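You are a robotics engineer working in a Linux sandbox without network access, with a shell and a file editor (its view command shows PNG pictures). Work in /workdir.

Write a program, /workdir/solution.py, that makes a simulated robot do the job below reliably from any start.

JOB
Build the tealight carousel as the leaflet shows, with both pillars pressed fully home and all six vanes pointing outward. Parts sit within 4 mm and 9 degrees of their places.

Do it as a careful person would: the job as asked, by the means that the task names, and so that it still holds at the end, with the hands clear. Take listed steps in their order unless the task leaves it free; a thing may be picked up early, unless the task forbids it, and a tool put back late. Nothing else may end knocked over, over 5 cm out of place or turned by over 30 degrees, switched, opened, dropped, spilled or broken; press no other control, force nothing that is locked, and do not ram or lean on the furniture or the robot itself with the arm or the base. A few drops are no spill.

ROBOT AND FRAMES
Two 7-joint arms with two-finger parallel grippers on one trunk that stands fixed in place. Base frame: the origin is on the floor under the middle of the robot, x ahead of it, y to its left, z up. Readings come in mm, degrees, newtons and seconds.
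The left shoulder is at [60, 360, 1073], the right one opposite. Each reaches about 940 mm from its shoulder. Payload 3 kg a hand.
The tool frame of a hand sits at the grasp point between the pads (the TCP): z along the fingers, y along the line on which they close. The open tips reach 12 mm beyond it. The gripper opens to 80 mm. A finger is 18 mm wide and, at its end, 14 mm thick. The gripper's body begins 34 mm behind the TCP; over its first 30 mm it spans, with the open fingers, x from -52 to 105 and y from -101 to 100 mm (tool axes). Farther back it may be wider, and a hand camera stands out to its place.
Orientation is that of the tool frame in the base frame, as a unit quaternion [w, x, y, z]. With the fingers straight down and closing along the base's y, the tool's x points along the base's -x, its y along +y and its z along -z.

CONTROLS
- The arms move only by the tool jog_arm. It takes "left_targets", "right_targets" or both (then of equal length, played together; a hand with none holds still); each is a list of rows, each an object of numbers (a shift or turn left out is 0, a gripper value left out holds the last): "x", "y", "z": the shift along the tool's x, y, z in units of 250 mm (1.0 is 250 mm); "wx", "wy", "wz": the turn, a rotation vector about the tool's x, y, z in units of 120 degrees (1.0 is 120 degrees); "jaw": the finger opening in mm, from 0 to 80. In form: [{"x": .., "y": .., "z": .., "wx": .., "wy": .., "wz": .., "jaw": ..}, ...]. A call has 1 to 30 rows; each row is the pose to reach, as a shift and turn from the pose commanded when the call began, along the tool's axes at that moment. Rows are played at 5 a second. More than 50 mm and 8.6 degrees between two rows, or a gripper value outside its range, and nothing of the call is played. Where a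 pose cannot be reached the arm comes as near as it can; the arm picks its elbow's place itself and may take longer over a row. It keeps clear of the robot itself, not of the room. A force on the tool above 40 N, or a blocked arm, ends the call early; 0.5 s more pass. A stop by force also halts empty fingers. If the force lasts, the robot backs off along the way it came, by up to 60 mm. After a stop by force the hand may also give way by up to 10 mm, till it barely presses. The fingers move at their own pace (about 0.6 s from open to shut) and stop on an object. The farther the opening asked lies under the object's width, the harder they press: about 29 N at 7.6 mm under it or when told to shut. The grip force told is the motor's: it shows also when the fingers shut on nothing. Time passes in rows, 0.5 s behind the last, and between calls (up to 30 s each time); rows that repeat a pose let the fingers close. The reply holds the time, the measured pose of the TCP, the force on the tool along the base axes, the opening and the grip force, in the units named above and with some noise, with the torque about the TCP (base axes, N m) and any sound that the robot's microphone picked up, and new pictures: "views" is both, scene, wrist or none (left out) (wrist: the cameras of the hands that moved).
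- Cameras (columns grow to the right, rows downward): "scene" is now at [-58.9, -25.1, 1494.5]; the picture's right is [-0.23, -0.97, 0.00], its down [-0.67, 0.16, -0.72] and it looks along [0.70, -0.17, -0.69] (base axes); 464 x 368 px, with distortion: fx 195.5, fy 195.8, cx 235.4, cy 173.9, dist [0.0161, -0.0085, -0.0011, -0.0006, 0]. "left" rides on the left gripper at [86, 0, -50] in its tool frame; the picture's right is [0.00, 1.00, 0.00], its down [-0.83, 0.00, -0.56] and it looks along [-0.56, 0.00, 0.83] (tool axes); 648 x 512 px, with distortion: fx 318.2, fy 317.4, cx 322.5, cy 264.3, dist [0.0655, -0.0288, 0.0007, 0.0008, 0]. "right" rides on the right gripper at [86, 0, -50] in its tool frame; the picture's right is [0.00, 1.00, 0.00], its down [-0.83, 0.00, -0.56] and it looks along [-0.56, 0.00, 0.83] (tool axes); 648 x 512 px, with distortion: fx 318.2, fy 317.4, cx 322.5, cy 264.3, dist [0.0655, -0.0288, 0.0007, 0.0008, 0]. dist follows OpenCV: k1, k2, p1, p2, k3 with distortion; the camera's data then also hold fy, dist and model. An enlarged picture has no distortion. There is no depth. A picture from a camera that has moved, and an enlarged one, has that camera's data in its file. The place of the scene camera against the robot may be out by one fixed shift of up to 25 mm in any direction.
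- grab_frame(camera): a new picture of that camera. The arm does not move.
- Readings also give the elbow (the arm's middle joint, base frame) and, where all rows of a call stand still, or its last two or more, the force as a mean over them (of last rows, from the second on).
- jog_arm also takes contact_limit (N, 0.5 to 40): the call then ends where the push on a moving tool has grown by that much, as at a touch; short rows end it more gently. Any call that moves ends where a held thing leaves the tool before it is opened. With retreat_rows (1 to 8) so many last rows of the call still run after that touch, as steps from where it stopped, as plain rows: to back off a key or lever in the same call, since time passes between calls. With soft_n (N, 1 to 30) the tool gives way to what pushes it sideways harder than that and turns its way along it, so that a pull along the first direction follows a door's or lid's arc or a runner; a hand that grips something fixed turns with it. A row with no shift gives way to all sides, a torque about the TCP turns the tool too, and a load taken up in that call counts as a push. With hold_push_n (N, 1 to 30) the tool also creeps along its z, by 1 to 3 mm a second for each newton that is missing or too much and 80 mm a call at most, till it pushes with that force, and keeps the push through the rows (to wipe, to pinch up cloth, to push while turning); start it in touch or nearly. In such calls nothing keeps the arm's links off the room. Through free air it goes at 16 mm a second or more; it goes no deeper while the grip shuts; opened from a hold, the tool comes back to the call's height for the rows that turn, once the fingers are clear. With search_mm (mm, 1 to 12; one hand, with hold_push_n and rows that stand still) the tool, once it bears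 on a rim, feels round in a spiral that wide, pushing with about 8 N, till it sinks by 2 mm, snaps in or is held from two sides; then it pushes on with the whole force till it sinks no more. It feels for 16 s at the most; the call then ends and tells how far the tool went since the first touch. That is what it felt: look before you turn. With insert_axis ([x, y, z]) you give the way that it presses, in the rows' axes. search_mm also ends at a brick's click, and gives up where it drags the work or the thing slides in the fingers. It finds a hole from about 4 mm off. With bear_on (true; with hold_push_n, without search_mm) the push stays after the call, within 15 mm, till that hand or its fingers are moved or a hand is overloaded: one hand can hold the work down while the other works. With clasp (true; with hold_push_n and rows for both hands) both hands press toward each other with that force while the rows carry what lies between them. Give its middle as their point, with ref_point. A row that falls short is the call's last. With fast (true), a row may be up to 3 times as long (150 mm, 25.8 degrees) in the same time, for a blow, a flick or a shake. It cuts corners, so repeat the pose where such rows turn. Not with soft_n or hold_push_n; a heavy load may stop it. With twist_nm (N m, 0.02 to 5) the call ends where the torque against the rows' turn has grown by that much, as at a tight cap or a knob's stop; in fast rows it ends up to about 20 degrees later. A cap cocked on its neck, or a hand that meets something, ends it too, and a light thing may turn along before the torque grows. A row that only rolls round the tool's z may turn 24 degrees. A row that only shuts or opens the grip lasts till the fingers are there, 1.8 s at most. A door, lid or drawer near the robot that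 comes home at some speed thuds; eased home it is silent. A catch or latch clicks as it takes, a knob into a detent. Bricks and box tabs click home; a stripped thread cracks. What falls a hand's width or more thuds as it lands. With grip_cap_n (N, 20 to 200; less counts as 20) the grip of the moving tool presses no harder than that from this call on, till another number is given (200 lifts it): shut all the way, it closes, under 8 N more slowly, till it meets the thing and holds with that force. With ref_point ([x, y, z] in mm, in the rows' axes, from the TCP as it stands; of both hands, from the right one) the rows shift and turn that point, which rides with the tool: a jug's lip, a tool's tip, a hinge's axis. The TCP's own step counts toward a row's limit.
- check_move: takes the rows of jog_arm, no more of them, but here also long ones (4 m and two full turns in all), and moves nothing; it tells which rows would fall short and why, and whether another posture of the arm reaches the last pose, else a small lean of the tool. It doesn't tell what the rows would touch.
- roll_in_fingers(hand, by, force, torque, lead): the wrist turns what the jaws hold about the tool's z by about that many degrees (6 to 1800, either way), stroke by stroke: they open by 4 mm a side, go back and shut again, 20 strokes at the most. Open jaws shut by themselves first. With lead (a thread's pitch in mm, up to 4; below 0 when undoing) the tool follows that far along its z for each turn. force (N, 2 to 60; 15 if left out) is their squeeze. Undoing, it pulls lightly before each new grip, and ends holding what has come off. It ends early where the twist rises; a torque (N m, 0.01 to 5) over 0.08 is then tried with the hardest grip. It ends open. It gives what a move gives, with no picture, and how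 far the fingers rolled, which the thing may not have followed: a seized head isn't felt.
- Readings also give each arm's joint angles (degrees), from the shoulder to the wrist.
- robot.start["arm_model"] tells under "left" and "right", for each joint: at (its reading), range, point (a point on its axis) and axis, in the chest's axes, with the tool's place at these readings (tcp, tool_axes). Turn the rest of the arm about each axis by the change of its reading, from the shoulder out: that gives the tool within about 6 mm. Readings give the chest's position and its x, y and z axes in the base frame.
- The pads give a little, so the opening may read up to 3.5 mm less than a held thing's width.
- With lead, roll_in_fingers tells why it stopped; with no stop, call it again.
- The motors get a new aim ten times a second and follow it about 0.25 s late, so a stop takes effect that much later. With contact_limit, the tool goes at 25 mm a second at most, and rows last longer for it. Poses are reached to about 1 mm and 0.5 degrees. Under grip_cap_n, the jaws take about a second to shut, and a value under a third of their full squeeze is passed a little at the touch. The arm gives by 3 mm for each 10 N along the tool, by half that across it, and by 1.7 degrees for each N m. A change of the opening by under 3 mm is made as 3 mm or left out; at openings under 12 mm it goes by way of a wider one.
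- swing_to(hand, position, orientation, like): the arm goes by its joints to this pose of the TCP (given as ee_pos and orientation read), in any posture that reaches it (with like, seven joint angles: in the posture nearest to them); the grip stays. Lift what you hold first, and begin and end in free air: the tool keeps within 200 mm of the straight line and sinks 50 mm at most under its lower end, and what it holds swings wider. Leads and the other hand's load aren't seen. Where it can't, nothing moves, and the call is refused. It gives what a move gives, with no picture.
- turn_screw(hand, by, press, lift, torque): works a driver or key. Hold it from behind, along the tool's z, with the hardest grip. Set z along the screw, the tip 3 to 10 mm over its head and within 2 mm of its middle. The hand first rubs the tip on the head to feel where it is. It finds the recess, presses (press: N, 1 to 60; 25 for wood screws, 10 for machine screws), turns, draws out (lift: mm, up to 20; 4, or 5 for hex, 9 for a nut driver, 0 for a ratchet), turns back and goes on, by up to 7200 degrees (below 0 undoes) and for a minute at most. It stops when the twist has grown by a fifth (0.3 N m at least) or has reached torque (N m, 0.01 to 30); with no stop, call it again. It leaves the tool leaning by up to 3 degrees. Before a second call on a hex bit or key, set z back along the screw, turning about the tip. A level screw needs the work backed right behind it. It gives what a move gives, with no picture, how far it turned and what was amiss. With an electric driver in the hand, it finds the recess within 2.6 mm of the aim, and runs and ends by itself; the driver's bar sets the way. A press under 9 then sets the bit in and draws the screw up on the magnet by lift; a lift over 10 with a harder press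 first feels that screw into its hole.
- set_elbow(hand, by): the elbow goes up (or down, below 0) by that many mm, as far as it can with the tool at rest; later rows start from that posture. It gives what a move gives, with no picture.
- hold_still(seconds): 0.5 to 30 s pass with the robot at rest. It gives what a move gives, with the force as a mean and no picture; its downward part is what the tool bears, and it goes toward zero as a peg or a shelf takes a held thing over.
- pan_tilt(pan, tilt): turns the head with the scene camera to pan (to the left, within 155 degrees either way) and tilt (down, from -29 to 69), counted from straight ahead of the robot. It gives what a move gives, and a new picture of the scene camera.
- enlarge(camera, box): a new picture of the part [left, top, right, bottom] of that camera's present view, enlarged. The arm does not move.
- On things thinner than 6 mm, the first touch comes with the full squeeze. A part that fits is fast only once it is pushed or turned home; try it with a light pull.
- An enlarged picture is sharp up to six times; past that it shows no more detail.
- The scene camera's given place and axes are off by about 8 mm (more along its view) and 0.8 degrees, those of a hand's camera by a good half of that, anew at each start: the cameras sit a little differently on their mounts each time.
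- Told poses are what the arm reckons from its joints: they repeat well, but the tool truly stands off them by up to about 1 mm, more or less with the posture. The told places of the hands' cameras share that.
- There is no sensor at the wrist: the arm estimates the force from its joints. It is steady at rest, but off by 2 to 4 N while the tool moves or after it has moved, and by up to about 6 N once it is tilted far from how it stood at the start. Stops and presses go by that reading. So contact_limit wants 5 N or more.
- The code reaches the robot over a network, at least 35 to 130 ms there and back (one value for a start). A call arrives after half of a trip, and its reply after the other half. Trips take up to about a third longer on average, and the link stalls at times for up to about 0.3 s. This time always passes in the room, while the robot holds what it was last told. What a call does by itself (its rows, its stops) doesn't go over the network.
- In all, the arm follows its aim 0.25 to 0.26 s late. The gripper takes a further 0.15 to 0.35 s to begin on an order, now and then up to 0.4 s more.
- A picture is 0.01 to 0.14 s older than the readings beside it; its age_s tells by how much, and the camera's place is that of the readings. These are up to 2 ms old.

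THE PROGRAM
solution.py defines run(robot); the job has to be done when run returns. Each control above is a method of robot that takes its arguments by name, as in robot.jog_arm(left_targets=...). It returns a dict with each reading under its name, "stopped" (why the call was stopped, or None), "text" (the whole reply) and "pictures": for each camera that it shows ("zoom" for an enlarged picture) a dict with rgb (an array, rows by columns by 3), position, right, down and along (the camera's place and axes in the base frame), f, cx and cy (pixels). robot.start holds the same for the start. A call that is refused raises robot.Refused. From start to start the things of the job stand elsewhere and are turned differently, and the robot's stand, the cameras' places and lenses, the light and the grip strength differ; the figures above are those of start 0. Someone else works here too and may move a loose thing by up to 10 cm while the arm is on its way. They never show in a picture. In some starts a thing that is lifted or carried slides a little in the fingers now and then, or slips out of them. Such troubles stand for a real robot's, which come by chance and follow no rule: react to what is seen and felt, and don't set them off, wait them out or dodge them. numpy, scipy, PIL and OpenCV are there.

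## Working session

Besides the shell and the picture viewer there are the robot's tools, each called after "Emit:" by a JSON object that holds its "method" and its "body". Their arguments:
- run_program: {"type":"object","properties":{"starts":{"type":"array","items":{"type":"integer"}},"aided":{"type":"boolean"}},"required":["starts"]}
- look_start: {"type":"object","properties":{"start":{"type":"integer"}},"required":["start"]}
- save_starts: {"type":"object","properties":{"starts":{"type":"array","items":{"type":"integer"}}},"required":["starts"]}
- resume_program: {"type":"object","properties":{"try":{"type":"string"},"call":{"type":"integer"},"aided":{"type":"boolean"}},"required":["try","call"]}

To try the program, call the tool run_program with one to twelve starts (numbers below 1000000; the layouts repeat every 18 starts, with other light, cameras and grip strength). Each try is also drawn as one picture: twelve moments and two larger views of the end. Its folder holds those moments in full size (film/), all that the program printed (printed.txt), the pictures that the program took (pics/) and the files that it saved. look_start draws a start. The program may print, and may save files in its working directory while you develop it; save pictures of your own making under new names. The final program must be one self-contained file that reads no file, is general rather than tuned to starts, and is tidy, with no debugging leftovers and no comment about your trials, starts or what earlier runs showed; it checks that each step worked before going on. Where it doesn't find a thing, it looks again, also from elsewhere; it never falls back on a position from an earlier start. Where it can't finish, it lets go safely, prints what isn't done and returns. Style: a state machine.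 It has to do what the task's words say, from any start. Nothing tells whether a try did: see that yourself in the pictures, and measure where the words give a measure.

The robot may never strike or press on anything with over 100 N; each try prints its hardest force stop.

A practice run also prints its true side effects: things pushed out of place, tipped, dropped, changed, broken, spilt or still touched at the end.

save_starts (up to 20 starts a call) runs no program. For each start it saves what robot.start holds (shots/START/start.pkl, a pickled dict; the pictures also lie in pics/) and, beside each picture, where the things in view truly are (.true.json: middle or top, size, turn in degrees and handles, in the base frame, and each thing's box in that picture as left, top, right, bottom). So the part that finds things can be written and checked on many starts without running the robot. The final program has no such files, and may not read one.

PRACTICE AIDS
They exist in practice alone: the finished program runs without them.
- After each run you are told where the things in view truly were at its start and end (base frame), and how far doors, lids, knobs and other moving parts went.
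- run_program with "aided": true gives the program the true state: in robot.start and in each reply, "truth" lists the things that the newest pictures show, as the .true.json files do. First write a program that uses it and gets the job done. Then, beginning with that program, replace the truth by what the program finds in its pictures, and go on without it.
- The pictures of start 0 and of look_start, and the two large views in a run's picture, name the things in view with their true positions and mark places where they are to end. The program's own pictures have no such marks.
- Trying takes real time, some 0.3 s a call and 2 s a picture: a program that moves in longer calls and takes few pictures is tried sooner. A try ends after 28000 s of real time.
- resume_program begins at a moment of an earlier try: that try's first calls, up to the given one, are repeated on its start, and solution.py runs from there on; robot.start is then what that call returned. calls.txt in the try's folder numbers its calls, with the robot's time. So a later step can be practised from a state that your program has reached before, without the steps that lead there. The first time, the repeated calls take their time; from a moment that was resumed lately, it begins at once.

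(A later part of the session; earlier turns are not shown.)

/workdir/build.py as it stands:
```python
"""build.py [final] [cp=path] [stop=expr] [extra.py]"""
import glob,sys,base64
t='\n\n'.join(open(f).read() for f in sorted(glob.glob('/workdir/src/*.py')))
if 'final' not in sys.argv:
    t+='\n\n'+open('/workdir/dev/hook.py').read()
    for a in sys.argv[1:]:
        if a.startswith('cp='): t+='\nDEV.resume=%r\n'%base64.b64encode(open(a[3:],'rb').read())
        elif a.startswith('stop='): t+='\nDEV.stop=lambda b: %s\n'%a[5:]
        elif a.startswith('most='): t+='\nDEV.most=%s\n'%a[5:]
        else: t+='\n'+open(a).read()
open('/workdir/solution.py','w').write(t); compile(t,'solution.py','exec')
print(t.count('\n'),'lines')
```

```bash
cd /workdir && cp -r src /tmp/src_030 && python3 build.py most=8 && cat src/i_machine.py
```

```text
2696 lines
# ---------------------------------------------------------------------------------------------------------------------
# The state machine
# ---------------------------------------------------------------------------------------------------------------------

TOUCH, PRESS, DRAG_PUSH = 8.0, 30.0, 5.0
MOST_TWIST = 30.0
MOST_ASIDE, SPINDLE_PLAY = 2.3, 1.2
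MOST_TRIES, MOST_SPINS, MOST_MISHAPS, MOST_STEPS = 14, 5, 25, 600
# Where an insertion is tried in turn: along and across the sight of the camera that looks on from the side.
TRIALS = [(0, 0), (0, 0), (2, 0), (-2, 0), (0, 2), (0, -2), (4, 0), (-4, 0), (0, 4), (0, -4)]
# Where the parts that spin freely are taken to turn them: height and width.
SPIN_GRIPS = {TURNTABLE: (SPINDLE_TOP - 6, 5.6), HUB: (HUB_TOP + 27.5, 16.0)}


class Builder:
    """Each state is a method that does one step, checks it and returns the next state."""

    def __init__(self, robot):
        self.cell = Cell(robot)
        self.seats = leaflet()
        self.stock, self.planner = Stock(self.cell, self.seats), Planner(self.cell)
        self.seat = self.hand = self.plan = self.outlook = None
        self.tries, self.spins, self.mishaps, self.inspected = Counter(), Counter(), 0, False

    def run(self):
        state, steps = self.survey, 0
        while state:
            steps += 1
            try:
                state = state() if steps < MOST_STEPS and self.mishaps < MOST_MISHAPS else self.finish()
            except Exception as mishap:
                print(f"While in state '{state.__name__}': {mishap}.")
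                self.mishaps += 1
                state = self.recover

    # States

    def survey(self):
        self.stock.survey()
        if not self.seats[0].part:
            raise Mishap("the base is not in sight")
        self.inspected = True
        return self.survey if any(map(self.stock.is_missing, KIT)) and self.stock.surveys % 3 else self.choose

    def choose(self):
        """Settles on the next step of the leaflet."""
        cell = self.cell
        seat = self.seat = self.next_seat()
        if seat and not seat.part:
            self.outlook = self.planner.outlook(seat.shape, seat.pose(), seat.depth + HOVER)
        for hand in cell.hands:
            if hand.load:
                self.hand = hand
                return self.route
        if seat is None:
            return self.survey if not self.inspected else self.spin if self.spin_needed() else self.finish
        if self.spin_needed():
            return self.spin
        self.tries[seat] += 1
        return self.finish if self.tries[seat] > MOST_TRIES else self.press if seat.part else self.single_out

    def single_out(self):
        """Settles on a part for the seat, and on what has to be done first so that it can be picked up."""
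        cell, planner, shape, held = self.cell, self.planner, self.seat.shape, self.outlook[0]
        parts = [part for part in cell.parts if part.shape is shape and not part.seat]
        if not parts:
            raise Mishap(f"no {shape.name} is in sight")
        goals = [seat.pose() for seat in self.seats if seat.shape is shape and not seat.part]
        pick = planner.next_pick(parts, goals, held)
        if self.finds_clearing(cell.lying_on(pick.part)):
            return self.approach
        if pick.cost > min(costs.min() for costs in held.values()) + AWKWARD:
            self.plan = planner.drag(pick.part, held)
            if self.plan.cost < min(pick.cost, BLOCKED):
                return self.drag
        self.plan = pick
        if pick.cost >= BLOCKED and not self.finds_clearing(planner.in_the_way(pick.part, held)):
            raise Mishap(f"there is no way to get at a {shape.name}")
        return self.approach

    def approach(self):
        """Brings the open hand before the part, and looks whether that lies as it was thought to."""
        cell, pick = self.cell, self.plan
        hand, part, expected = pick.hand, pick.part, pick.part.pose @ pick.approach
        cell.set_jaws(hand, pick.opening + PLAY)
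        self.go_near(hand, backed(expected), pick.posture)
        self.look_at(hand, part)
        self.hand, self.inspected = hand, False
        if length(step_between(expected, part.pose @ pick.approach)) > 6:
            return self.choose
        return self.square_up if pick.skew[2] > MOST_TWIST else self.grasp

    def square_up(self):
        """Turns a part that lies too much askew for a grasp, by half shutting the fingers around it."""
        cell, pick = self.cell, self.plan
        cell.slide_freely(pick.hand, backed(pick.part.pose @ pick.approach, 2.0), 5.0, contact_limit=TOUCH)
        cell.set_jaws(pick.hand, span(pick.width, pick.skew[0], 5.0))
        self.open_and_leave(pick.hand)
        cell.parts.remove(pick.part)
        return self.survey

    def drag(self):
        """Pulls a flat part out of a corner."""
        cell, (_, touch, pull) = self.cell, self.plan
        hand, part = touch.hand, touch.part
        cell.set_jaws(hand, 0)
        self.go_near(hand, backed(part.pose @ touch.approach), touch.posture)
        self.look_at(hand, part)
        cell.slide_freely(hand, raised(part.pose @ touch.approach, 3.0), 5.0, contact_limit=TOUCH)
        cell.press_down(hand, DRAG_PUSH, np.zeros(3), 8)
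        cell.press_down(hand, DRAG_PUSH, pull, 25)
        cell.slide(hand, raised(hand.tool, DRAG_LIFT), 5.0)
        cell.slide(hand, backed(hand.tool, BACK_OFF - DRAG_LIFT))
        cell.parts.remove(part)
        return self.survey

    def grasp(self):
        cell, pick, hand, part = self.cell, self.plan, self.hand, self.plan.part
        self.planner.failures.append(part.pose @ pick.approach)
        self.close_on(hand, part, pick.approach, pick.width)
        part.pose = hand.tool @ inverse(pick.grip)
        hand.take(part)
        cell.slide_freely(hand, raised(hand.tool), 8.0)
        roll, _, twist = pick.skew
        if not self.sees_load(hand, np.add(IN_FINGERS, (twist / 20, roll / 20, 0, roll / 4, 0, twist / 4))):
            cell.slide(hand, raised(hand.tool, -LIFT), 4.0, contact_limit=TOUCH)
            self.let_go(hand)
            raise Mishap(f"the {part.shape.name} didn't lie in the fingers as it should")
        self.planner.failures.pop()
        return self.route

    def route(self):
        """Chooses for the load between its seat, a stop on the table and the other hand."""
        planner, hand, seat = self.planner, self.hand, self.seat
        shape, other = hand.load.shape, self.cell.other(hand)
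        if seat is None or seat.shape is not shape or seat.part:
            options = [(planner.stop(hand, np.zeros(len(shape.usual))), self.put_down)]
        else:
            held, lying = self.outlook
            spins = GRASPS[shape].spins
            needs_spin = (shape in SPIN_GRIPS) * (heading(spins).round() % (360 / max(shape.symmetry, 1)) != 0)
            options = [(planner.seating(hand, seat.pose() @ spins, 3.0 * needs_spin, seat.depth + HOVER), self.insert)]
            if STOP_COST + lying.min(initial=np.inf) < options[0][0].cost:
                options.append((planner.stop(hand, lying), self.put_down))
            if SWAP_COST + held[other].min() < min(plan.cost for plan, _ in options):
                options.append((planner.swap(hand, held), self.hand_over))
        self.plan, state = min(options, key=lambda option: option[0].cost)
        if self.plan.cost >= BLOCKED:
            raise Mishap(f"there is no way on for the {shape.name}")
        return state

    def put_down(self):
        hand, move, part, grip = self.hand, self.plan, self.hand.load, self.hand.grip
        self.go_near(hand, raised(move.pose) @ grip, move.posture)
        if self.sees_load(hand) and length(step_between(grip, hand.grip)) > 12:
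            return self.choose
        self.cell.slide(hand, raised(move.pose, -1.5) @ hand.grip, 4.0, contact_limit=TOUCH)
        self.let_go(hand)
        part.pose = move.pose
        return self.choose

    def hand_over(self):
        cell, swap, giver, part = self.cell, self.plan, self.hand, self.hand.load
        taker = cell.other(giver)
        cell.set_jaws(taker, swap.width + PLAY)
        cell.travel(giver, swap.giver)
        cell.travel(taker, swap.taker)
        self.stock.register(taker, part)
        if not self.sees(taker, part, (2, 2, 2, 2, 6, 2), giver):
            raise Mishap(f"the {part.shape.name} can't be made out between the hands")
        self.close_on(taker, part, swap.grip, swap.width)
        giver.drop()
        taker.take(part)
        self.hand = taker
        self.open_and_leave(giver)
        self.sees(taker, part, IN_FINGERS)
        cell.park(giver)
        return self.route

    def insert(self):
        """Lines the load up over each gate of its seat and lowers it through, feeling for anything in the way."""
        cell, hand, seat, move = self.cell, self.hand, self.seat, self.plan
        spin = inverse(seat.pose()) @ move.pose

        def tool_at(height, offset=(0, 0, 0)):
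            return shift(offset) @ seat.pose(height) @ spin @ hand.grip

        def line_up(gate, offset):
            for _ in range(3):
                cell.slide_freely(hand, tool_at(gate + NEAR, offset), 5.0, contact_limit=2 * TOUCH)
                self.measure_seat(hand.load, gate)
                error = step_between(tool_at(gate + NEAR, offset) @ inverse(hand.grip), hand.load.pose)
                if length(error * (1, 1, 0, 0.4, 0.4, 0.2)) < 0.7:
                    break

        def passes(gate, goal, offset):
            line_up(gate, offset)
            if goal > 0:
                cell.slide(hand, tool_at(gate - 8, offset), 2.0, contact_limit=TOUCH)
            if goal < 0 or seat.misfit(hand.load.pose)[1] < gate - 6:
                cell.slide(hand, tool_at(goal, offset), 2.0, contact_limit=TOUCH * (2 if seat.shape is PILLAR else 1))
            return seat.misfit(hand.load.pose)[1] < max(goal, 0) + seat.drop

        hover = tool_at(seat.depth + HOVER)
        # From straight above, the beam hides its pins from the hand's own camera.
        self.go_near(hand, shift(-50 * X) @ hover @ shift(35 * X) if seat.shape is BEAM else hover, move.posture)
        self.stock.register(hand)
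        if seat.shape is BEAM:
            self.stock.measure({guide.part: BUILT_IN[guide.shape] for guide in seat.guides}, [hand], seat.sights())
            cell.slide_freely(hand, tool_at(seat.depth + HOVER), contact_limit=2 * TOUCH)
        self.post_observer(hand, move.posture)
        self.measure_seat(hand.load, seat.depth + HOVER / 2)
        if length(step_between(hand.tool, tool_at(seat.depth + HOVER))) > 18:
            raise Mishap(f"the {seat.shape.name} or its place has moved")
        sight = unit((origin(seat.pose()) - origin(cell.other(hand).camera)) * (1, 1, 0))
        offsets = np.array(TRIALS) @ (sight, np.cross(Z, sight))
        for gate, goal in zip(seat.gates, [gate + NEAR for gate in seat.gates[1:]] + [-0.8]):
            if not any(passes(gate, goal, offset) for offset in offsets):
                cell.slide(hand, tool_at(seat.depth + HOVER))
                raise Mishap(f"the {seat.shape.name} won't go in")
        return self.release

    def release(self):
        hand, seat, part = self.hand, self.seat, self.hand.load
        self.let_go(hand)
        if part.shape is not PILLAR:
            part.pose = raised(part.pose, -seat.misfit(part.pose)[1]) @ about(Y, VANE_DROOP * (part.shape is VANE))
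        self.measure_seat(part, 0.0)
        if not seat.holds(part):
            raise Mishap(f"the {seat.shape.name} doesn't sit right")
        seat.fill(part)
        return self.choose

    def press(self):
        """Presses the pillar home with a fingertip on its pin."""
        cell, seat = self.cell, self.seat
        pick = self.planner.poke(seat.part, (PILLAR_HEIGHT + PIN_HEIGHT) * Z)
        if pick.cost >= BLOCKED:
            raise Mishap("there is no way to get at the top of the pillar")
        hand = self.hand = pick.hand
        cell.set_jaws(hand, 0)
        self.go_near(hand, backed(seat.part.pose @ pick.approach), pick.posture)
        self.stock.register(hand)
        cell.slide_freely(hand, backed(seat.part.pose @ pick.approach, 3.0), 8.0, contact_limit=TOUCH)
        cell.press_down(hand, PRESS, np.zeros(3), 20)
        seat.part.pose = seat.pose(np.clip(seat.misfit(hand.tool @ inverse(pick.grip))[1], 0, seat.depth))
        cell.slide(hand, backed(hand.tool))
        self.post_observer(hand, hand.posture)
        self.measure_seat(seat.part, 0.0)
        seat.pressed = seat.misfit(seat.part.pose)[1] < 0.8
        self.inspected = False
        return self.choose

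    def spin(self):
        """Turns the turntable or the hub on its axis, and takes up the play by which the hub leans aside."""
        cell, (seat, degrees) = self.cell, self.spin_needed()
        part, aside = seat.part, self.aside(seat)
        self.spins[seat] += 1
        degrees, pick = min(((way, self.planner.spin(part, *SPIN_GRIPS[part.shape], way))
                             for way in {degrees, degrees - 360 * np.sign(degrees) * (abs(degrees) > 120)}),
                            key=lambda option: option[1].cost)
        if pick.cost >= BLOCKED:
            raise Mishap(f"there is no way to turn the {part.shape.name}")
        hand = self.hand = pick.hand
        cell.set_jaws(hand, pick.width + PLAY)
        self.go_near(hand, backed(part.pose @ pick.grip), pick.posture)
        self.stock.register(hand)
        points = around(carry(part.pose, HUB_TOP * Z)[0], 50)
        self.stock.measure({part: BUILT_IN[part.shape]}, [hand], np.vstack([points, origin(part.pose @ pick.grip)]))
        self.close_on(hand, part, pick.grip, pick.width)
        turned = part.pose @ about(Z, np.linspace(0, degrees, int(abs(degrees) / 7) + 3))
        if cell.jog(hand, turned @ inverse(part.pose) @ hand.tool):
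            raise Mishap(f"the {part.shape.name} won't turn")
        part.move_to(turned[-1])
        if length(aside) > MOST_ASIDE / 2:
            cell.slide(hand, shift(-aside - SPINDLE_PLAY * unit(aside)) @ hand.tool, 1.0, contact_limit=TOUCH)
            part.move_to(shift(-aside) @ part.pose)
        self.open_and_leave(hand)
        self.stock.measure({part: BUILT_IN[part.shape]}, [hand], points)
        self.inspected = False
        return self.choose

    def recover(self):
        """Gets the hands out of whatever they were in the middle of."""
        cell = self.cell
        for hand in cell.hands:
            if not hand.load and cell.gap(hand) < PLAY / 2 + 2:
                self.open_and_leave(hand)
        for hand in cell.hands * 4:
            if cell.gap(hand) < PLAY / 2:
                cell.slide(hand, raised(hand.tool, 20.0), 5.0, contact_limit=2 * TOUCH)
        for hand in cell.hands:
            if hand.load and not self.sees_load(hand) and self.finds_stop(hand):
                return self.put_down
        return self.survey

    def finish(self):
        for hand in self.cell.hands:
            try:
                if hand.load and self.finds_stop(hand):
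                    self.put_down()
                self.cell.park(hand)
            except Exception as mishap:
                print(f"While clearing the hands: {mishap}.")
        missing = [seat.shape.name for seat in self.seats if not seat.done]
        print("Not in place: " + ", ".join(missing) + "." if missing else "The carousel is built.")

    # What the states share

    def next_seat(self):
        """An open seat of the leaflet's first unfinished step.

        Of the trees' seats it is the nearer one, of the vanes' the one that least overhangs the way to the loose vanes.
        """
        seats = [seat for seat in self.seats if not seat.done]
        seats = [seat for seat in seats if seat.shape is seats[0].shape]
        spots = [part.centre - 60 * X for part in self.cell.at_rest() if part.shape is VANE and not part.seat]

        def drawback(seat):
            if seat.shape is VANE:
                return sum(np.exp(-length((carry(seat.pose(), 80 * X)[0] - spot)[:2]) / 60) for spot in spots)
            return seat.pose()[0, 3] if seat.shape is TREE else 0

        return min(seats, key=drawback, default=None)

    def spin_needed(self):
        """The seat whose part has to be turned before the next step, and by how much.

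        A tree's hole has to face the robot. Before the hub goes on and at the end, the leaflet's picture counts.
        """
        shape = self.seat.shape if self.seat else None
        if shape not in (TREE, HUB, None):
            return None
        seat = self.seat.parent if shape else self.seats[-1].parent
        stations = np.arange(0, 360, 90 if shape is TREE else 360 / seat.shape.symmetry)
        degrees = (heading(inverse(seat.part.pose) @ seat.pose()) + stations + 180) % 360 - 180
        costs = (seat.part.pose @ about(Z, degrees) @ self.seat.place)[:, 0, 3] if shape is TREE else np.abs(degrees)
        amiss = abs(degrees[costs.argmin()]) > (15 if shape is TREE else 3) or length(self.aside(seat)) > MOST_ASIDE
        return (seat, degrees[costs.argmin()]) if amiss and self.spins[seat] < MOST_SPINS else None

    def aside(self, seat):
        """How far the hub, if it is the seat's part, is off the axis of the base."""
        return (seat.part.centre - self.seats[0].part.centre) * (1, 1, 0) * (seat.shape is HUB)

    def finds_clearing(self, parts):
        """Plans to take one of the parts out of the way, and tells whether that can be done."""
        for pick in map(self.planner.clearing, parts):
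            if pick.cost < BLOCKED:
                self.plan = pick
                return True
        return False

    def finds_stop(self, hand):
        """Plans to put the hand's load down anywhere on the table, and tells whether that can be done."""
        self.hand, self.plan = hand, self.planner.stop(hand, np.zeros(len(hand.load.shape.usual)))
        return self.plan.cost < BLOCKED

    def go_near(self, hand, tool, posture):
        """Brings the tool to a pose near the one that it has in the posture."""
        self.cell.travel(hand, hand.arm.solve(tool[None], posture[None])[0][0], posture)

    def close_on(self, hand, part, approach, width):
        self.cell.slide_freely(hand, part.pose @ approach, 5.0, contact_limit=TOUCH)
        self.cell.set_jaws(hand, 0)
        if not width - 4.5 < hand.opening < width + 3:
            raise Mishap(f"the {hand.name} fingers stand at {hand.opening:.1f} mm, not on the {part.shape.name}")

    def let_go(self, hand):
        hand.drop()
        self.open_and_leave(hand)

    def open_and_leave(self, hand):
        self.cell.set_jaws(hand, min(hand.opening + PLAY, 80))
        self.cell.slide(hand, backed(hand.tool), 8.0)

    def look_at(self, hand, part):
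        if not self.sees(hand, part, RESTING):
            self.cell.parts.remove(part)
            raise Mishap(f"the {part.shape.name} is not where it was")

    def sees(self, hand, part, slack, *helpers, least=SEEN):
        """Measures the part, and tells whether the pictures bear its pose out."""
        support = self.stock.measure({part: slack}, [hand, *helpers], around(part.centre, part.shape.radius + 12))
        return support[part] > least

    def sees_load(self, hand, slack=IN_FINGERS):
        return self.sees(hand, hand.load, slack, least=WELL_SEEN) or self.sees(hand, hand.load, ASKEW_IN_FINGERS)

    def post_observer(self, hand, posture):
        """Brings the other hand's camera to where it sees the seat from the side."""
        seat, observer = self.seat, self.cell.other(hand)
        leaving = hand.arm.solve(backed(hand.arm.forward(posture))[None], posture[None])[0][0]
        vantages = self.planner.vantage(observer, seat.sights(), seat.part, [posture, leaving])
        if not any(self.cell.try_travel(observer, vantage) for vantage in vantages):
            raise Mishap(f"the {observer.name} camera can't get a view")
        self.stock.register(observer)

    def measure_seat(self, part, height):
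        """Measures the part against what bears it, with both cameras."""
        seat, hand = self.seat, self.hand
        loose = {guide.part: BUILT_IN[guide.shape] for guide in seat.guides}
        loose[part], reach = (IN_FINGERS, 3.0) if hand.load else (LET_GO, 5.0)
        points = np.vstack([around(origin(seat.pose(height)), 45), seat.sights(), carry(part.pose, part.shape.corners)])
        bearer, before = seat.guides[0].part, seat.guides[0].part.pose
        support = self.stock.measure(loose, [hand, self.cell.other(hand)], points, reach)
        self.stock.keep_in_place(bearer, before, loose)
        if support.pop(part) < 0.42:
            raise Mishap(f"the {part.shape.name} is not where it should be")
        if max(support.values()) < 0.42:
            raise Mishap(f"the place for the {part.shape.name} is not where it was")


def run(robot):
    Builder(robot).run()
```

Emit:
{"method": "run_program", "body": {"starts": [37,42,49,36,38,39,40,45,47,50]}}

```text
start 37: the program ran to its end; ended at 8 s after 9 calls; force stops 0; side effects: none; picture: runs/030_start37/film.png
truly, at the start (base frame, mm): carousel base middle [816.0, -241.0, 755.0], turned -92.0 degrees; scented tealight middle [605.0, -87.0, 748.0], turned -11.0 degrees; scented tealight middle [594.0, 126.0, 748.0], turned 168.0 degrees; scented tealight middle [895.0, -98.0, 748.0], turned -179.0 degrees; scented tealight middle [656.0, -326.0, 748.0], turned -99.0 degrees; finial middle [676.0, -194.0, 753.0], turned 128.0 degrees; fir tree middle [715.0, -101.0, 772.0], turned -178.0 degrees; finial middle [728.0, -371.0, 753.0], turned -12.0 degrees; fir tree middle [787.0, 105.0, 772.0], turned 104.0 degrees; turntable middle [851.0, 61.0, 833.0], turned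 45.0 degrees; cross beam middle [590.0, -228.0, 745.0], turned -96.0 degrees; rotor hub middle [678.0, 43.0, 760.0], turned 94.0 degrees; vane middle [572.0, -453.0, 746.0], turned -104.0 degrees; vane middle [672.0, -453.0, 764.0], turned -90.0 degrees; vane middle [724.0, -453.0, 764.0], turned -90.0 degrees; vane middle [776.0, -453.0, 764.0], turned -90.0 degrees
truly, at the end (base frame, mm): carousel base middle [816.0, -241.0, 755.0], turned -92.0 degrees; scented tealight middle [605.0, -87.0, 748.0], turned -11.0 degrees; scented tealight middle [594.0, 126.0, 748.0], turned 168.0 degrees; scented tealight middle [895.0, -98.0, 748.0], turned -179.0 degrees; scented tealight middle [656.0, -326.0, 748.0], turned -99.0 degrees; finial middle [676.0, -194.0, 753.0], turned 128.0 degrees; fir tree middle [715.0, -101.0, 772.0], turned -178.0 degrees; finial middle [728.0, -371.0, 753.0], turned -12.0 degrees; fir tree middle [787.0, 105.0, 772.0], turned 104.0 degrees; turntable middle [851.0, 61.0, 833.0], turned 45.0 degrees; cross beam middle [590.0, -228.0, 745.0], turned -96.0 degrees; rotor hub middle [678.0, 43.0, 760.0], turned 94.0 degrees; vane middle [572.0, -453.0, 746.0], turned -104.0 degrees; vane middle [672.0, -453.0, 764.0], turned -90.0 degrees; vane middle [724.0, -453.0, 764.0], turned -90.0 degrees; vane middle [776.0, -453.0, 764.0], turned -90.0 degrees
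1 While in state 'survey': can't multiply sequence by non-int of type 'numpy.bool'.
2 While in state 'survey': can't multiply sequence by non-int of type 'numpy.bool'.
3 While in state 'survey': can't multiply sequence by non-int of type 'numpy.bool'.
4 While in state 'survey': can't multiply sequence by non-int of type 'numpy.bool'.
5 While in state 'survey': can't multiply sequence by non-int of type 'numpy.bool'.
6 While in state 'survey': can't multiply sequence by non-int of type 'numpy.bool'.
7 While in state 'survey': can't multiply sequence by non-int of type 'numpy.bool'.
8 While in state 'survey': can't multiply sequence by non-int of type 'numpy.bool'.
9 While in state 'survey': can't multiply sequence by non-int of type 'numpy.bool'.
9 end; real 4 s, cpu 1 s, mishaps 9

start 42: the program ran to its end; ended at 8 s after 9 calls; force stops 0; side effects: none; picture: runs/030_start42/film.png
truly, at the start (base frame, mm): carousel base middle [811.0, -263.0, 755.0], turned -91.0 degrees; scented tealight middle [668.0, -266.0, 748.0], turned -57.0 degrees; scented tealight middle [599.0, 112.0, 748.0], turned 157.0 degrees; scented tealight middle [646.0, -78.0, 748.0], turned -17.0 degrees; scented tealight middle [650.0, -195.0, 748.0], turned -76.0 degrees; finial middle [737.0, -104.0, 753.0], turned -166.0 degrees; fir tree middle [909.0, 101.0, 772.0], turned 63.0 degrees; finial middle [562.0, -49.0, 753.0], turned 53.0 degrees; fir tree middle [748.0, 69.0, 772.0], turned 39.0 degrees; turntable middle [859.0, -107.0, 833.0], turned 131.0 degrees; cross beam middle [595.0, -241.0, 745.0], turned -88.0 degrees; rotor hub middle [611.0, 34.0, 760.0], turned -174.0 degrees; vane middle [620.0, -453.0, 764.0], turned -90.0 degrees; vane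 middle [671.0, -509.0, 750.0], turned -103.0 degrees; vane middle [724.0, -453.0, 764.0], turned -90.0 degrees; vane middle [636.0, -367.0, 750.0], turned -30.0 degrees
truly, at the end (base frame, mm): carousel base middle [811.0, -263.0, 755.0], turned -91.0 degrees; scented tealight middle [668.0, -266.0, 748.0], turned -57.0 degrees; scented tealight middle [599.0, 112.0, 748.0], turned 157.0 degrees; scented tealight middle [646.0, -78.0, 748.0], turned -17.0 degrees; scented tealight middle [650.0, -195.0, 748.0], turned -76.0 degrees; finial middle [737.0, -104.0, 753.0], turned -166.0 degrees; fir tree middle [909.0, 101.0, 772.0], turned 63.0 degrees; finial middle [562.0, -49.0, 753.0], turned 53.0 degrees; fir tree middle [748.0, 69.0, 772.0], turned 39.0 degrees; turntable middle [859.0, -107.0, 833.0], turned 131.0 degrees; cross beam middle [595.0, -241.0, 745.0], turned -88.0 degrees; rotor hub middle [611.0, 34.0, 760.0], turned -174.0 degrees; vane middle [620.0, -453.0, 764.0], turned -90.0 degrees; vane middle [671.0, -509.0, 750.0], turned -103.0 degrees; vane middle [724.0, -453.0, 764.0], turned -90.0 degrees; vane middle [636.0, -367.0, 750.0], turned -30.0 degrees
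1 While in state 'survey': can't multiply sequence by non-int of type 'numpy.bool'.
2 While in state 'survey': can't multiply sequence by non-int of type 'numpy.bool'.
3 While in state 'survey': can't multiply sequence by non-int of type 'numpy.bool'.
4 While in state 'survey': can't multiply sequence by non-int of type 'numpy.bool'.
5 While in state 'survey': can't multiply sequence by non-int of type 'numpy.bool'.
6 While in state 'survey': can't multiply sequence by non-int of type 'numpy.bool'.
7 While in state 'survey': can't multiply sequence by non-int of type 'numpy.bool'.
8 While in state 'survey': can't multiply sequence by non-int of type 'numpy.bool'.
9 While in state 'survey': can't multiply sequence by non-int of type 'numpy.bool'.
9 end; real 4 s, cpu 1 s, mishaps 9

start 49: the program ran to its end; ended at 9 s after 9 calls; force stops 0; side effects: none; picture: runs/030_start49/film.png
truly, at the start (base frame, mm): carousel base middle [818.0, -218.0, 755.0], turned -96.0 degrees; scented tealight middle [598.0, -107.0, 748.0], turned -83.0 degrees; scented tealight middle [794.0, 80.0, 748.0], turned 162.0 degrees; scented tealight middle [670.0, -89.0, 748.0], turned -172.0 degrees; scented tealight middle [658.0, -203.0, 748.0], turned -73.0 degrees; finial middle [683.0, -542.0, 753.0], turned -70.0 degrees; fir tree middle [851.0, -62.0, 772.0], turned 42.0 degrees; finial middle [649.0, -146.0, 753.0], turned -48.0 degrees; fir tree middle [675.0, 43.0, 772.0], turned 128.0 degrees; turntable middle [898.0, 42.0, 845.0], turned 147.0 degrees; cross beam middle [604.0, -240.0, 745.0], turned -88.0 degrees; rotor hub middle [587.0, -17.0, 760.0], turned 72.0 degrees; vane middle [629.0, -326.0, 750.0], turned -171.0 degrees; vane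 middle [672.0, -453.0, 764.0], turned -90.0 degrees; vane middle [724.0, -453.0, 764.0], turned -90.0 degrees; vane middle [776.0, -453.0, 764.0], turned -90.0 degrees
truly, at the end (base frame, mm): carousel base middle [818.0, -218.0, 755.0], turned -96.0 degrees; scented tealight middle [598.0, -107.0, 748.0], turned -83.0 degrees; scented tealight middle [794.0, 80.0, 748.0], turned 162.0 degrees; scented tealight middle [670.0, -89.0, 748.0], turned -172.0 degrees; scented tealight middle [658.0, -203.0, 748.0], turned -73.0 degrees; finial middle [683.0, -542.0, 753.0], turned -70.0 degrees; fir tree middle [851.0, -62.0, 772.0], turned 42.0 degrees; finial middle [649.0, -146.0, 753.0], turned -48.0 degrees; fir tree middle [675.0, 43.0, 772.0], turned 128.0 degrees; turntable middle [898.0, 42.0, 845.0], turned 147.0 degrees; cross beam middle [604.0, -240.0, 745.0], turned -88.0 degrees; rotor hub middle [587.0, -17.0, 760.0], turned 72.0 degrees; vane middle [629.0, -326.0, 750.0], turned -171.0 degrees; vane middle [672.0, -453.0, 764.0], turned -90.0 degrees; vane middle [724.0, -453.0, 764.0], turned -90.0 degrees; vane middle [776.0, -453.0, 764.0], turned -90.0 degrees
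1 While in state 'survey': can't multiply sequence by non-int of type 'numpy.bool'.
2 While in state 'survey': can't multiply sequence by non-int of type 'numpy.bool'.
3 While in state 'survey': can't multiply sequence by non-int of type 'numpy.bool'.
4 While in state 'survey': can't multiply sequence by non-int of type 'numpy.bool'.
5 While in state 'survey': can't multiply sequence by non-int of type 'numpy.bool'.
6 While in state 'survey': can't multiply sequence by non-int of type 'numpy.bool'.
7 While in state 'survey': can't multiply sequence by non-int of type 'numpy.bool'.
8 While in state 'survey': can't multiply sequence by non-int of type 'numpy.bool'.
9 While in state 'survey': can't multiply sequence by non-int of type 'numpy.bool'.
9 end; real 4 s, cpu 1 s, mishaps 9

start 36: the program ran to its end; ended at 10 s after 9 calls; force stops 0; side effects: none; picture: runs/030_start36/film.png
truly, at the start (base frame, mm): carousel base middle [802.0, -254.0, 755.0], turned -94.0 degrees; scented tealight middle [701.0, 109.0, 748.0], turned 33.0 degrees; scented tealight middle [748.0, 41.0, 748.0], turned 115.0 degrees; scented tealight middle [675.0, -93.0, 748.0], turned 69.0 degrees; scented tealight middle [593.0, -102.0, 748.0], turned 77.0 degrees; finial middle [647.0, -278.0, 753.0], turned 134.0 degrees; fir tree middle [688.0, 31.0, 772.0], turned -124.0 degrees; finial middle [659.0, -461.0, 753.0], turned 107.0 degrees; fir tree middle [854.0, 58.0, 772.0], turned 159.0 degrees; turntable middle [873.0, -136.0, 833.0], turned -87.0 degrees; cross beam middle [600.0, -245.0, 745.0], turned -90.0 degrees; rotor hub middle [615.0, 106.0, 760.0], turned -40.0 degrees; vane middle [648.0, -203.0, 750.0], turned 65.0 degrees; vane middle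 [724.0, -570.0, 750.0], turned -18.0 degrees; vane middle [724.0, -453.0, 764.0], turned -90.0 degrees; vane middle [776.0, -453.0, 764.0], turned -90.0 degrees
truly, at the end (base frame, mm): carousel base middle [802.0, -254.0, 755.0], turned -94.0 degrees; scented tealight middle [701.0, 109.0, 748.0], turned 33.0 degrees; scented tealight middle [748.0, 41.0, 748.0], turned 115.0 degrees; scented tealight middle [675.0, -93.0, 748.0], turned 69.0 degrees; scented tealight middle [593.0, -102.0, 748.0], turned 77.0 degrees; finial middle [647.0, -278.0, 753.0], turned 134.0 degrees; fir tree middle [688.0, 31.0, 772.0], turned -124.0 degrees; finial middle [659.0, -461.0, 753.0], turned 107.0 degrees; fir tree middle [854.0, 58.0, 772.0], turned 159.0 degrees; turntable middle [873.0, -136.0, 833.0], turned -87.0 degrees; cross beam middle [600.0, -245.0, 745.0], turned -90.0 degrees; rotor hub middle [615.0, 106.0, 760.0], turned -40.0 degrees; vane middle [648.0, -203.0, 750.0], turned 65.0 degrees; vane middle [724.0, -570.0, 750.0], turned -18.0 degrees; vane middle [724.0, -453.0, 764.0], turned -90.0 degrees; vane middle [776.0, -453.0, 764.0], turned -90.0 degrees
1 While in state 'survey': can't multiply sequence by non-int of type 'numpy.bool'.
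2 While in state 'survey': can't multiply sequence by non-int of type 'numpy.bool'.
3 While in state 'survey': can't multiply sequence by non-int of type 'numpy.bool'.
4 While in state 'survey': can't multiply sequence by non-int of type 'numpy.bool'.
5 While in state 'survey': can't multiply sequence by non-int of type 'numpy.bool'.
6 While in state 'survey': can't multiply sequence by non-int of type 'numpy.bool'.
7 While in state 'survey': can't multiply sequence by non-int of type 'numpy.bool'.
8 While in state 'survey': can't multiply sequence by non-int of type 'numpy.bool'.
9 While in state 'survey': can't multiply sequence by non-int of type 'numpy.bool'.
9 end; real 4 s, cpu 1 s, mishaps 9

start 38: the program ran to its end; ended at 9 s after 9 calls; force stops 0; side effects: none; picture: runs/030_start38/film.png
truly, at the start (base frame, mm): carousel base middle [818.0, -261.0, 755.0], turned 83.0 degrees; scented tealight middle [648.0, -100.0, 748.0], turned 48.0 degrees; scented tealight middle [705.0, 44.0, 748.0], turned -167.0 degrees; scented tealight middle [637.0, 114.0, 748.0], turned -112.0 degrees; scented tealight middle [573.0, -88.0, 748.0], turned 51.0 degrees; finial middle [658.0, -348.0, 753.0], turned 1.0 degrees; fir tree middle [775.0, -93.0, 772.0], turned -16.0 degrees; finial middle [563.0, -227.0, 753.0], turned -26.0 degrees; fir tree middle [841.0, 38.0, 772.0], turned -147.0 degrees; turntable middle [863.0, -131.0, 833.0], turned -169.0 degrees; cross beam middle [616.0, -236.0, 745.0], turned -99.0 degrees; rotor hub middle [621.0, 7.0, 760.0], turned -87.0 degrees; vane middle [581.0, -344.0, 750.0], turned 62.0 degrees; vane middle [672.0, -453.0, 764.0], turned -90.0 degrees; vane middle [724.0, -453.0, 764.0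], turned -90.0 degrees; vane middle [776.0, -453.0, 764.0], turned -90.0 degrees
truly, at the end (base frame, mm): carousel base middle [818.0, -261.0, 755.0], turned 83.0 degrees; scented tealight middle [648.0, -100.0, 748.0], turned 48.0 degrees; scented tealight middle [705.0, 44.0, 748.0], turned -167.0 degrees; scented tealight middle [637.0, 114.0, 748.0], turned -112.0 degrees; scented tealight middle [573.0, -88.0, 748.0], turned 51.0 degrees; finial middle [658.0, -348.0, 753.0], turned 1.0 degrees; fir tree middle [775.0, -93.0, 772.0], turned -16.0 degrees; finial middle [563.0, -227.0, 753.0], turned -26.0 degrees; fir tree middle [841.0, 38.0, 772.0], turned -147.0 degrees; turntable middle [863.0, -131.0, 833.0], turned -169.0 degrees; cross beam middle [616.0, -236.0, 745.0], turned -99.0 degrees; rotor hub middle [621.0, 7.0, 760.0], turned -87.0 degrees; vane middle [581.0, -344.0, 750.0], turned 62.0 degrees; vane middle [672.0, -453.0, 764.0], turned -90.0 degrees; vane middle [724.0, -453.0, 764.0], turned -90.0 degrees; vane middle [776.0, -453.0, 764.0], turned -90.0 degrees
1 While in state 'survey': can't multiply sequence by non-int of type 'numpy.bool'.
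2 While in state 'survey': can't multiply sequence by non-int of type 'numpy.bool'.
3 While in state 'survey': can't multiply sequence by non-int of type 'numpy.bool'.
4 While in state 'survey': can't multiply sequence by non-int of type 'numpy.bool'.
5 While in state 'survey': can't multiply sequence by non-int of type 'numpy.bool'.
6 While in state 'survey': can't multiply sequence by non-int of type 'numpy.bool'.
7 While in state 'survey': can't multiply sequence by non-int of type 'numpy.bool'.
8 While in state 'survey': can't multiply sequence by non-int of type 'numpy.bool'.
9 While in state 'survey': can't multiply sequence by non-int of type 'numpy.bool'.
9 end; real 4 s, cpu 1 s, mishaps 9

start 39: the program ran to its end; ended at 9 s after 9 calls; force stops 0; side effects: none; picture: runs/030_start39/film.png
truly, at the start (base frame, mm): carousel base middle [818.0, -257.0, 755.0], turned -86.0 degrees; scented tealight middle [598.0, -118.0, 748.0], turned -86.0 degrees; scented tealight middle [720.0, -113.0, 748.0], turned 5.0 degrees; scented tealight middle [864.0, -107.0, 748.0], turned -105.0 degrees; scented tealight middle [674.0, -202.0, 748.0], turned -94.0 degrees; finial middle [620.0, -377.0, 753.0], turned -106.0 degrees; fir tree middle [740.0, 95.0, 772.0], turned 40.0 degrees; finial middle [683.0, -258.0, 753.0], turned 0.0 degrees; fir tree middle [667.0, 81.0, 772.0], turned -179.0 degrees; turntable middle [843.0, 65.0, 833.0], turned 92.0 degrees; cross beam middle [603.0, -247.0, 745.0], turned -96.0 degrees; rotor hub middle [617.0, -20.0, 760.0], turned -118.0 degrees; vane middle [621.0, -560.0, 750.0], turned -79.0 degrees; vane middle [727.0, -563.0, 750.0], turned -20.0 degrees; vane middle [724.0, -453.0, 764.0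], turned -90.0 degrees; vane middle [776.0, -453.0, 764.0], turned -90.0 degrees
truly, at the end (base frame, mm): carousel base middle [818.0, -257.0, 755.0], turned -86.0 degrees; scented tealight middle [598.0, -118.0, 748.0], turned -86.0 degrees; scented tealight middle [720.0, -113.0, 748.0], turned 5.0 degrees; scented tealight middle [864.0, -107.0, 748.0], turned -105.0 degrees; scented tealight middle [674.0, -202.0, 748.0], turned -94.0 degrees; finial middle [620.0, -377.0, 753.0], turned -106.0 degrees; fir tree middle [740.0, 95.0, 772.0], turned 40.0 degrees; finial middle [683.0, -258.0, 753.0], turned 0.0 degrees; fir tree middle [667.0, 81.0, 772.0], turned -179.0 degrees; turntable middle [843.0, 65.0, 833.0], turned 92.0 degrees; cross beam middle [603.0, -247.0, 745.0], turned -96.0 degrees; rotor hub middle [617.0, -20.0, 760.0], turned -118.0 degrees; vane middle [621.0, -560.0, 750.0], turned -79.0 degrees; vane middle [727.0, -563.0, 750.0], turned -20.0 degrees; vane middle [724.0, -453.0, 764.0], turned -90.0 degrees; vane middle [776.0, -453.0, 764.0], turned -90.0 degrees
1 While in state 'survey': can't multiply sequence by non-int of type 'numpy.bool'.
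2 While in state 'survey': can't multiply sequence by non-int of type 'numpy.bool'.
3 While in state 'survey': can't multiply sequence by non-int of type 'numpy.bool'.
4 While in state 'survey': can't multiply sequence by non-int of type 'numpy.bool'.
5 While in state 'survey': can't multiply sequence by non-int of type 'numpy.bool'.
6 While in state 'survey': can't multiply sequence by non-int of type 'numpy.bool'.
7 While in state 'survey': can't multiply sequence by non-int of type 'numpy.bool'.
8 While in state 'survey': can't multiply sequence by non-int of type 'numpy.bool'.
9 While in state 'survey': can't multiply sequence by non-int of type 'numpy.bool'.
9 end; real 4 s, cpu 1 s, mishaps 9

start 40: the program ran to its end; ended at 9 s after 9 calls; force stops 0; side effects: none; picture: runs/030_start40/film.png
truly, at the start (base frame, mm): carousel base middle [813.0, -252.0, 755.0], turned -97.0 degrees; scented tealight middle [604.0, -128.0, 748.0], turned 100.0 degrees; scented tealight middle [683.0, -104.0, 748.0], turned -80.0 degrees; scented tealight middle [741.0, -100.0, 748.0], turned -93.0 degrees; scented tealight middle [665.0, -170.0, 748.0], turned -83.0 degrees; finial middle [564.0, 42.0, 753.0], turned 144.0 degrees; fir tree middle [886.0, 60.0, 772.0], turned 138.0 degrees; finial middle [667.0, -306.0, 753.0], turned 83.0 degrees; fir tree middle [632.0, -1.0, 772.0], turned 64.0 degrees; turntable middle [841.0, -111.0, 833.0], turned -154.0 degrees; cross beam middle [604.0, -257.0, 745.0], turned -94.0 degrees; rotor hub middle [633.0, 65.0, 760.0], turned 89.0 degrees; vane middle [620.0, -453.0, 764.0], turned -90.0 degrees; vane middle [573.0, -211.0, 745.0], turned 34.0 degrees; vane middle [760.0, -525.0, 750.0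], turned -88.0 degrees; vane middle [621.0, -567.0, 750.0], turned -4.0 degrees
truly, at the end (base frame, mm): carousel base middle [813.0, -252.0, 755.0], turned -97.0 degrees; scented tealight middle [604.0, -128.0, 748.0], turned 100.0 degrees; scented tealight middle [683.0, -104.0, 748.0], turned -80.0 degrees; scented tealight middle [741.0, -100.0, 748.0], turned -93.0 degrees; scented tealight middle [665.0, -170.0, 748.0], turned -83.0 degrees; finial middle [564.0, 42.0, 753.0], turned 144.0 degrees; fir tree middle [886.0, 60.0, 772.0], turned 138.0 degrees; finial middle [667.0, -306.0, 753.0], turned 83.0 degrees; fir tree middle [632.0, -1.0, 772.0], turned 64.0 degrees; turntable middle [841.0, -111.0, 833.0], turned -154.0 degrees; cross beam middle [604.0, -257.0, 745.0], turned -94.0 degrees; rotor hub middle [633.0, 65.0, 760.0], turned 89.0 degrees; vane middle [620.0, -453.0, 764.0], turned -90.0 degrees; vane middle [573.0, -211.0, 745.0], turned 34.0 degrees; vane middle [760.0, -525.0, 750.0], turned -88.0 degrees; vane middle [621.0, -567.0, 750.0], turned -4.0 degrees
1 While in state 'survey': can't multiply sequence by non-int of type 'numpy.bool'.
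2 While in state 'survey': can't multiply sequence by non-int of type 'numpy.bool'.
3 While in state 'survey': can't multiply sequence by non-int of type 'numpy.bool'.
4 While in state 'survey': can't multiply sequence by non-int of type 'numpy.bool'.
5 While in state 'survey': can't multiply sequence by non-int of type 'numpy.bool'.
6 While in state 'survey': can't multiply sequence by non-int of type 'numpy.bool'.
7 While in state 'survey': can't multiply sequence by non-int of type 'numpy.bool'.
8 While in state 'survey': can't multiply sequence by non-int of type 'numpy.bool'.
9 While in state 'survey': can't multiply sequence by non-int of type 'numpy.bool'.
9 end; real 4 s, cpu 1 s, mishaps 9

start 45: the program ran to its end; ended at 9 s after 9 calls; force stops 0; side effects: none; picture: runs/030_start45/film.png
truly, at the start (base frame, mm): carousel base middle [773.0, -239.0, 755.0], turned -86.0 degrees; scented tealight middle [583.0, -80.0, 748.0], turned 107.0 degrees; scented tealight middle [728.0, 55.0, 748.0], turned -107.0 degrees; scented tealight middle [658.0, -91.0, 748.0], turned 43.0 degrees; scented tealight middle [641.0, 41.0, 748.0], turned 74.0 degrees; finial middle [741.0, -102.0, 753.0], turned -99.0 degrees; fir tree middle [621.0, 139.0, 772.0], turned 17.0 degrees; finial middle [784.0, -376.0, 753.0], turned 65.0 degrees; fir tree middle [608.0, -18.0, 772.0], turned 158.0 degrees; turntable middle [869.0, -110.0, 833.0], turned -31.0 degrees; cross beam middle [587.0, -206.0, 745.0], turned -94.0 degrees; rotor hub middle [881.0, 68.0, 760.0], turned 156.0 degrees; vane middle [830.0, -583.0, 750.0], turned -35.0 degrees; vane middle [672.0, -453.0, 764.0], turned -90.0 degrees; vane middle [562.0, -321.0, 750.0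], turned 74.0 degrees; vane middle [776.0, -453.0, 764.0], turned -90.0 degrees
truly, at the end (base frame, mm): carousel base middle [773.0, -239.0, 755.0], turned -86.0 degrees; scented tealight middle [583.0, -80.0, 748.0], turned 107.0 degrees; scented tealight middle [728.0, 55.0, 748.0], turned -107.0 degrees; scented tealight middle [658.0, -91.0, 748.0], turned 43.0 degrees; scented tealight middle [641.0, 41.0, 748.0], turned 74.0 degrees; finial middle [741.0, -102.0, 753.0], turned -99.0 degrees; fir tree middle [621.0, 139.0, 772.0], turned 17.0 degrees; finial middle [784.0, -376.0, 753.0], turned 65.0 degrees; fir tree middle [608.0, -18.0, 772.0], turned 158.0 degrees; turntable middle [869.0, -110.0, 833.0], turned -31.0 degrees; cross beam middle [587.0, -206.0, 745.0], turned -94.0 degrees; rotor hub middle [881.0, 68.0, 760.0], turned 156.0 degrees; vane middle [830.0, -583.0, 750.0], turned -35.0 degrees; vane middle [672.0, -453.0, 764.0], turned -90.0 degrees; vane middle [562.0, -321.0, 750.0], turned 74.0 degrees; vane middle [776.0, -453.0, 764.0], turned -90.0 degrees
1 While in state 'survey': can't multiply sequence by non-int of type 'numpy.bool'.
2 While in state 'survey': can't multiply sequence by non-int of type 'numpy.bool'.
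3 While in state 'survey': can't multiply sequence by non-int of type 'numpy.bool'.
4 While in state 'survey': can't multiply sequence by non-int of type 'numpy.bool'.
5 While in state 'survey': can't multiply sequence by non-int of type 'numpy.bool'.
6 While in state 'survey': can't multiply sequence by non-int of type 'numpy.bool'.
7 While in state 'survey': can't multiply sequence by non-int of type 'numpy.bool'.
8 While in state 'survey': can't multiply sequence by non-int of type 'numpy.bool'.
9 While in state 'survey': can't multiply sequence by non-int of type 'numpy.bool'.
9 end; real 3 s, cpu 1 s, mishaps 9

start 47: the program ran to its end; ended at 9 s after 9 calls; force stops 0; side effects: none; picture: runs/030_start47/film.png
truly, at the start (base frame, mm): carousel base middle [800.0, -245.0, 755.0], turned -90.0 degrees; scented tealight middle [656.0, -325.0, 748.0], turned 38.0 degrees; scented tealight middle [573.0, -52.0, 748.0], turned -157.0 degrees; scented tealight middle [881.0, 82.0, 748.0], turned 137.0 degrees; scented tealight middle [658.0, -172.0, 748.0], turned -80.0 degrees; finial middle [555.0, -321.0, 753.0], turned 18.0 degrees; fir tree middle [642.0, 74.0, 772.0], turned -165.0 degrees; finial middle [810.0, -378.0, 753.0], turned 3.0 degrees; fir tree middle [638.0, -54.0, 772.0], turned 97.0 degrees; turntable middle [865.0, -25.0, 848.0], turned -90.0 degrees; cross beam middle [600.0, -245.0, 745.0], turned -90.0 degrees; rotor hub middle [709.0, -97.0, 760.0], turned -179.0 degrees; vane middle [602.0, -505.0, 750.0], turned -108.0 degrees; vane middle [756.0, -579.0, 750.0], turned 3.0 degrees; vane middle [724.0, -453.0, 764.0], turned -90.0 degrees; vane middle [776.0, -453.0, 764.0], turned -90.0 degrees
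truly, at the end (base frame, mm): carousel base middle [800.0, -245.0, 755.0], turned -90.0 degrees; scented tealight middle [656.0, -325.0, 748.0], turned 38.0 degrees; scented tealight middle [573.0, -52.0, 748.0], turned -157.0 degrees; scented tealight middle [881.0, 82.0, 748.0], turned 137.0 degrees; scented tealight middle [658.0, -172.0, 748.0], turned -80.0 degrees; finial middle [555.0, -321.0, 753.0], turned 18.0 degrees; fir tree middle [642.0, 74.0, 772.0], turned -165.0 degrees; finial middle [810.0, -378.0, 753.0], turned 3.0 degrees; fir tree middle [638.0, -54.0, 772.0], turned 97.0 degrees; turntable middle [865.0, -25.0, 848.0], turned -90.0 degrees; cross beam middle [600.0, -245.0, 745.0], turned -90.0 degrees; rotor hub middle [709.0, -97.0, 760.0], turned -179.0 degrees; vane middle [602.0, -505.0, 750.0], turned -108.0 degrees; vane middle [756.0, -579.0, 750.0], turned 3.0 degrees; vane middle [724.0, -453.0, 764.0], turned -90.0 degrees; vane middle [776.0, -453.0, 764.0], turned -90.0 degrees
1 While in state 'survey': can't multiply sequence by non-int of type 'numpy.bool'.
2 While in state 'survey': can't multiply sequence by non-int of type 'numpy.bool'.
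3 While in state 'survey': can't multiply sequence by non-int of type 'numpy.bool'.
4 While in state 'survey': can't multiply sequence by non-int of type 'numpy.bool'.
5 While in state 'survey': can't multiply sequence by non-int of type 'numpy.bool'.
6 While in state 'survey': can't multiply sequence by non-int of type 'numpy.bool'.
7 While in state 'survey': can't multiply sequence by non-int of type 'numpy.bool'.
8 While in state 'survey': can't multiply sequence by non-int of type 'numpy.bool'.
9 While in state 'survey': can't multiply sequence by non-int of type 'numpy.bool'.
9 end; real 4 s, cpu 1 s, mishaps 9

start 50: the program ran to its end; ended at 8 s after 9 calls; force stops 0; side effects: none; picture: runs/030_start50/film.png
truly, at the start (base frame, mm): carousel base middle [803.0, -245.0, 755.0], turned -91.0 degrees; scented tealight middle [615.0, -95.0, 748.0], turned -92.0 degrees; scented tealight middle [761.0, 59.0, 748.0], turned -125.0 degrees; scented tealight middle [595.0, 120.0, 748.0], turned -81.0 degrees; scented tealight middle [707.0, -88.0, 748.0], turned -120.0 degrees; finial middle [780.0, -114.0, 753.0], turned 4.0 degrees; fir tree middle [689.0, 41.0, 772.0], turned 147.0 degrees; finial middle [569.0, -404.0, 753.0], turned -131.0 degrees; fir tree middle [686.0, 105.0, 772.0], turned 63.0 degrees; turntable middle [865.0, -25.0, 848.0], turned -90.0 degrees; cross beam middle [628.0, -239.0, 745.0], turned -78.0 degrees; rotor hub middle [618.0, 16.0, 760.0], turned -95.0 degrees; vane middle [620.0, -453.0, 764.0], turned -90.0 degrees; vane middle [672.0, -453.0, 764.0], turned -90.0 degrees; vane middle [724.0, -453.0, 764.0], turned -90.0 degrees; vane middle [819.0, -526.0, 750.0], turned -101.0 degrees
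truly, at the end (base frame, mm): carousel base middle [803.0, -245.0, 755.0], turned -91.0 degrees; scented tealight middle [615.0, -95.0, 748.0], turned -92.0 degrees; scented tealight middle [761.0, 59.0, 748.0], turned -125.0 degrees; scented tealight middle [595.0, 120.0, 748.0], turned -81.0 degrees; scented tealight middle [707.0, -88.0, 748.0], turned -120.0 degrees; finial middle [780.0, -114.0, 753.0], turned 4.0 degrees; fir tree middle [689.0, 41.0, 772.0], turned 147.0 degrees; finial middle [569.0, -404.0, 753.0], turned -131.0 degrees; fir tree middle [686.0, 105.0, 772.0], turned 63.0 degrees; turntable middle [865.0, -25.0, 848.0], turned -90.0 degrees; cross beam middle [628.0, -239.0, 745.0], turned -78.0 degrees; rotor hub middle [618.0, 16.0, 760.0], turned -95.0 degrees; vane middle [620.0, -453.0, 764.0], turned -90.0 degrees; vane middle [672.0, -453.0, 764.0], turned -90.0 degrees; vane middle [724.0, -453.0, 764.0], turned -90.0 degrees; vane middle [819.0, -526.0, 750.0], turned -101.0 degrees
1 While in state 'survey': can't multiply sequence by non-int of type 'numpy.bool'.
2 While in state 'survey': can't multiply sequence by non-int of type 'numpy.bool'.
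3 While in state 'survey': can't multiply sequence by non-int of type 'numpy.bool'.
4 While in state 'survey': can't multiply sequence by non-int of type 'numpy.bool'.
5 While in state 'survey': can't multiply sequence by non-int of type 'numpy.bool'.
6 While in state 'survey': can't multiply sequence by non-int of type 'numpy.bool'.
7 While in state 'survey': can't multiply sequence by non-int of type 'numpy.bool'.
8 While in state 'survey': can't multiply sequence by non-int of type 'numpy.bool'.
9 While in state 'survey': can't multiply sequence by non-int of type 'numpy.bool'.
9 end; real 3 s, cpu 1 s, mishaps 9
```

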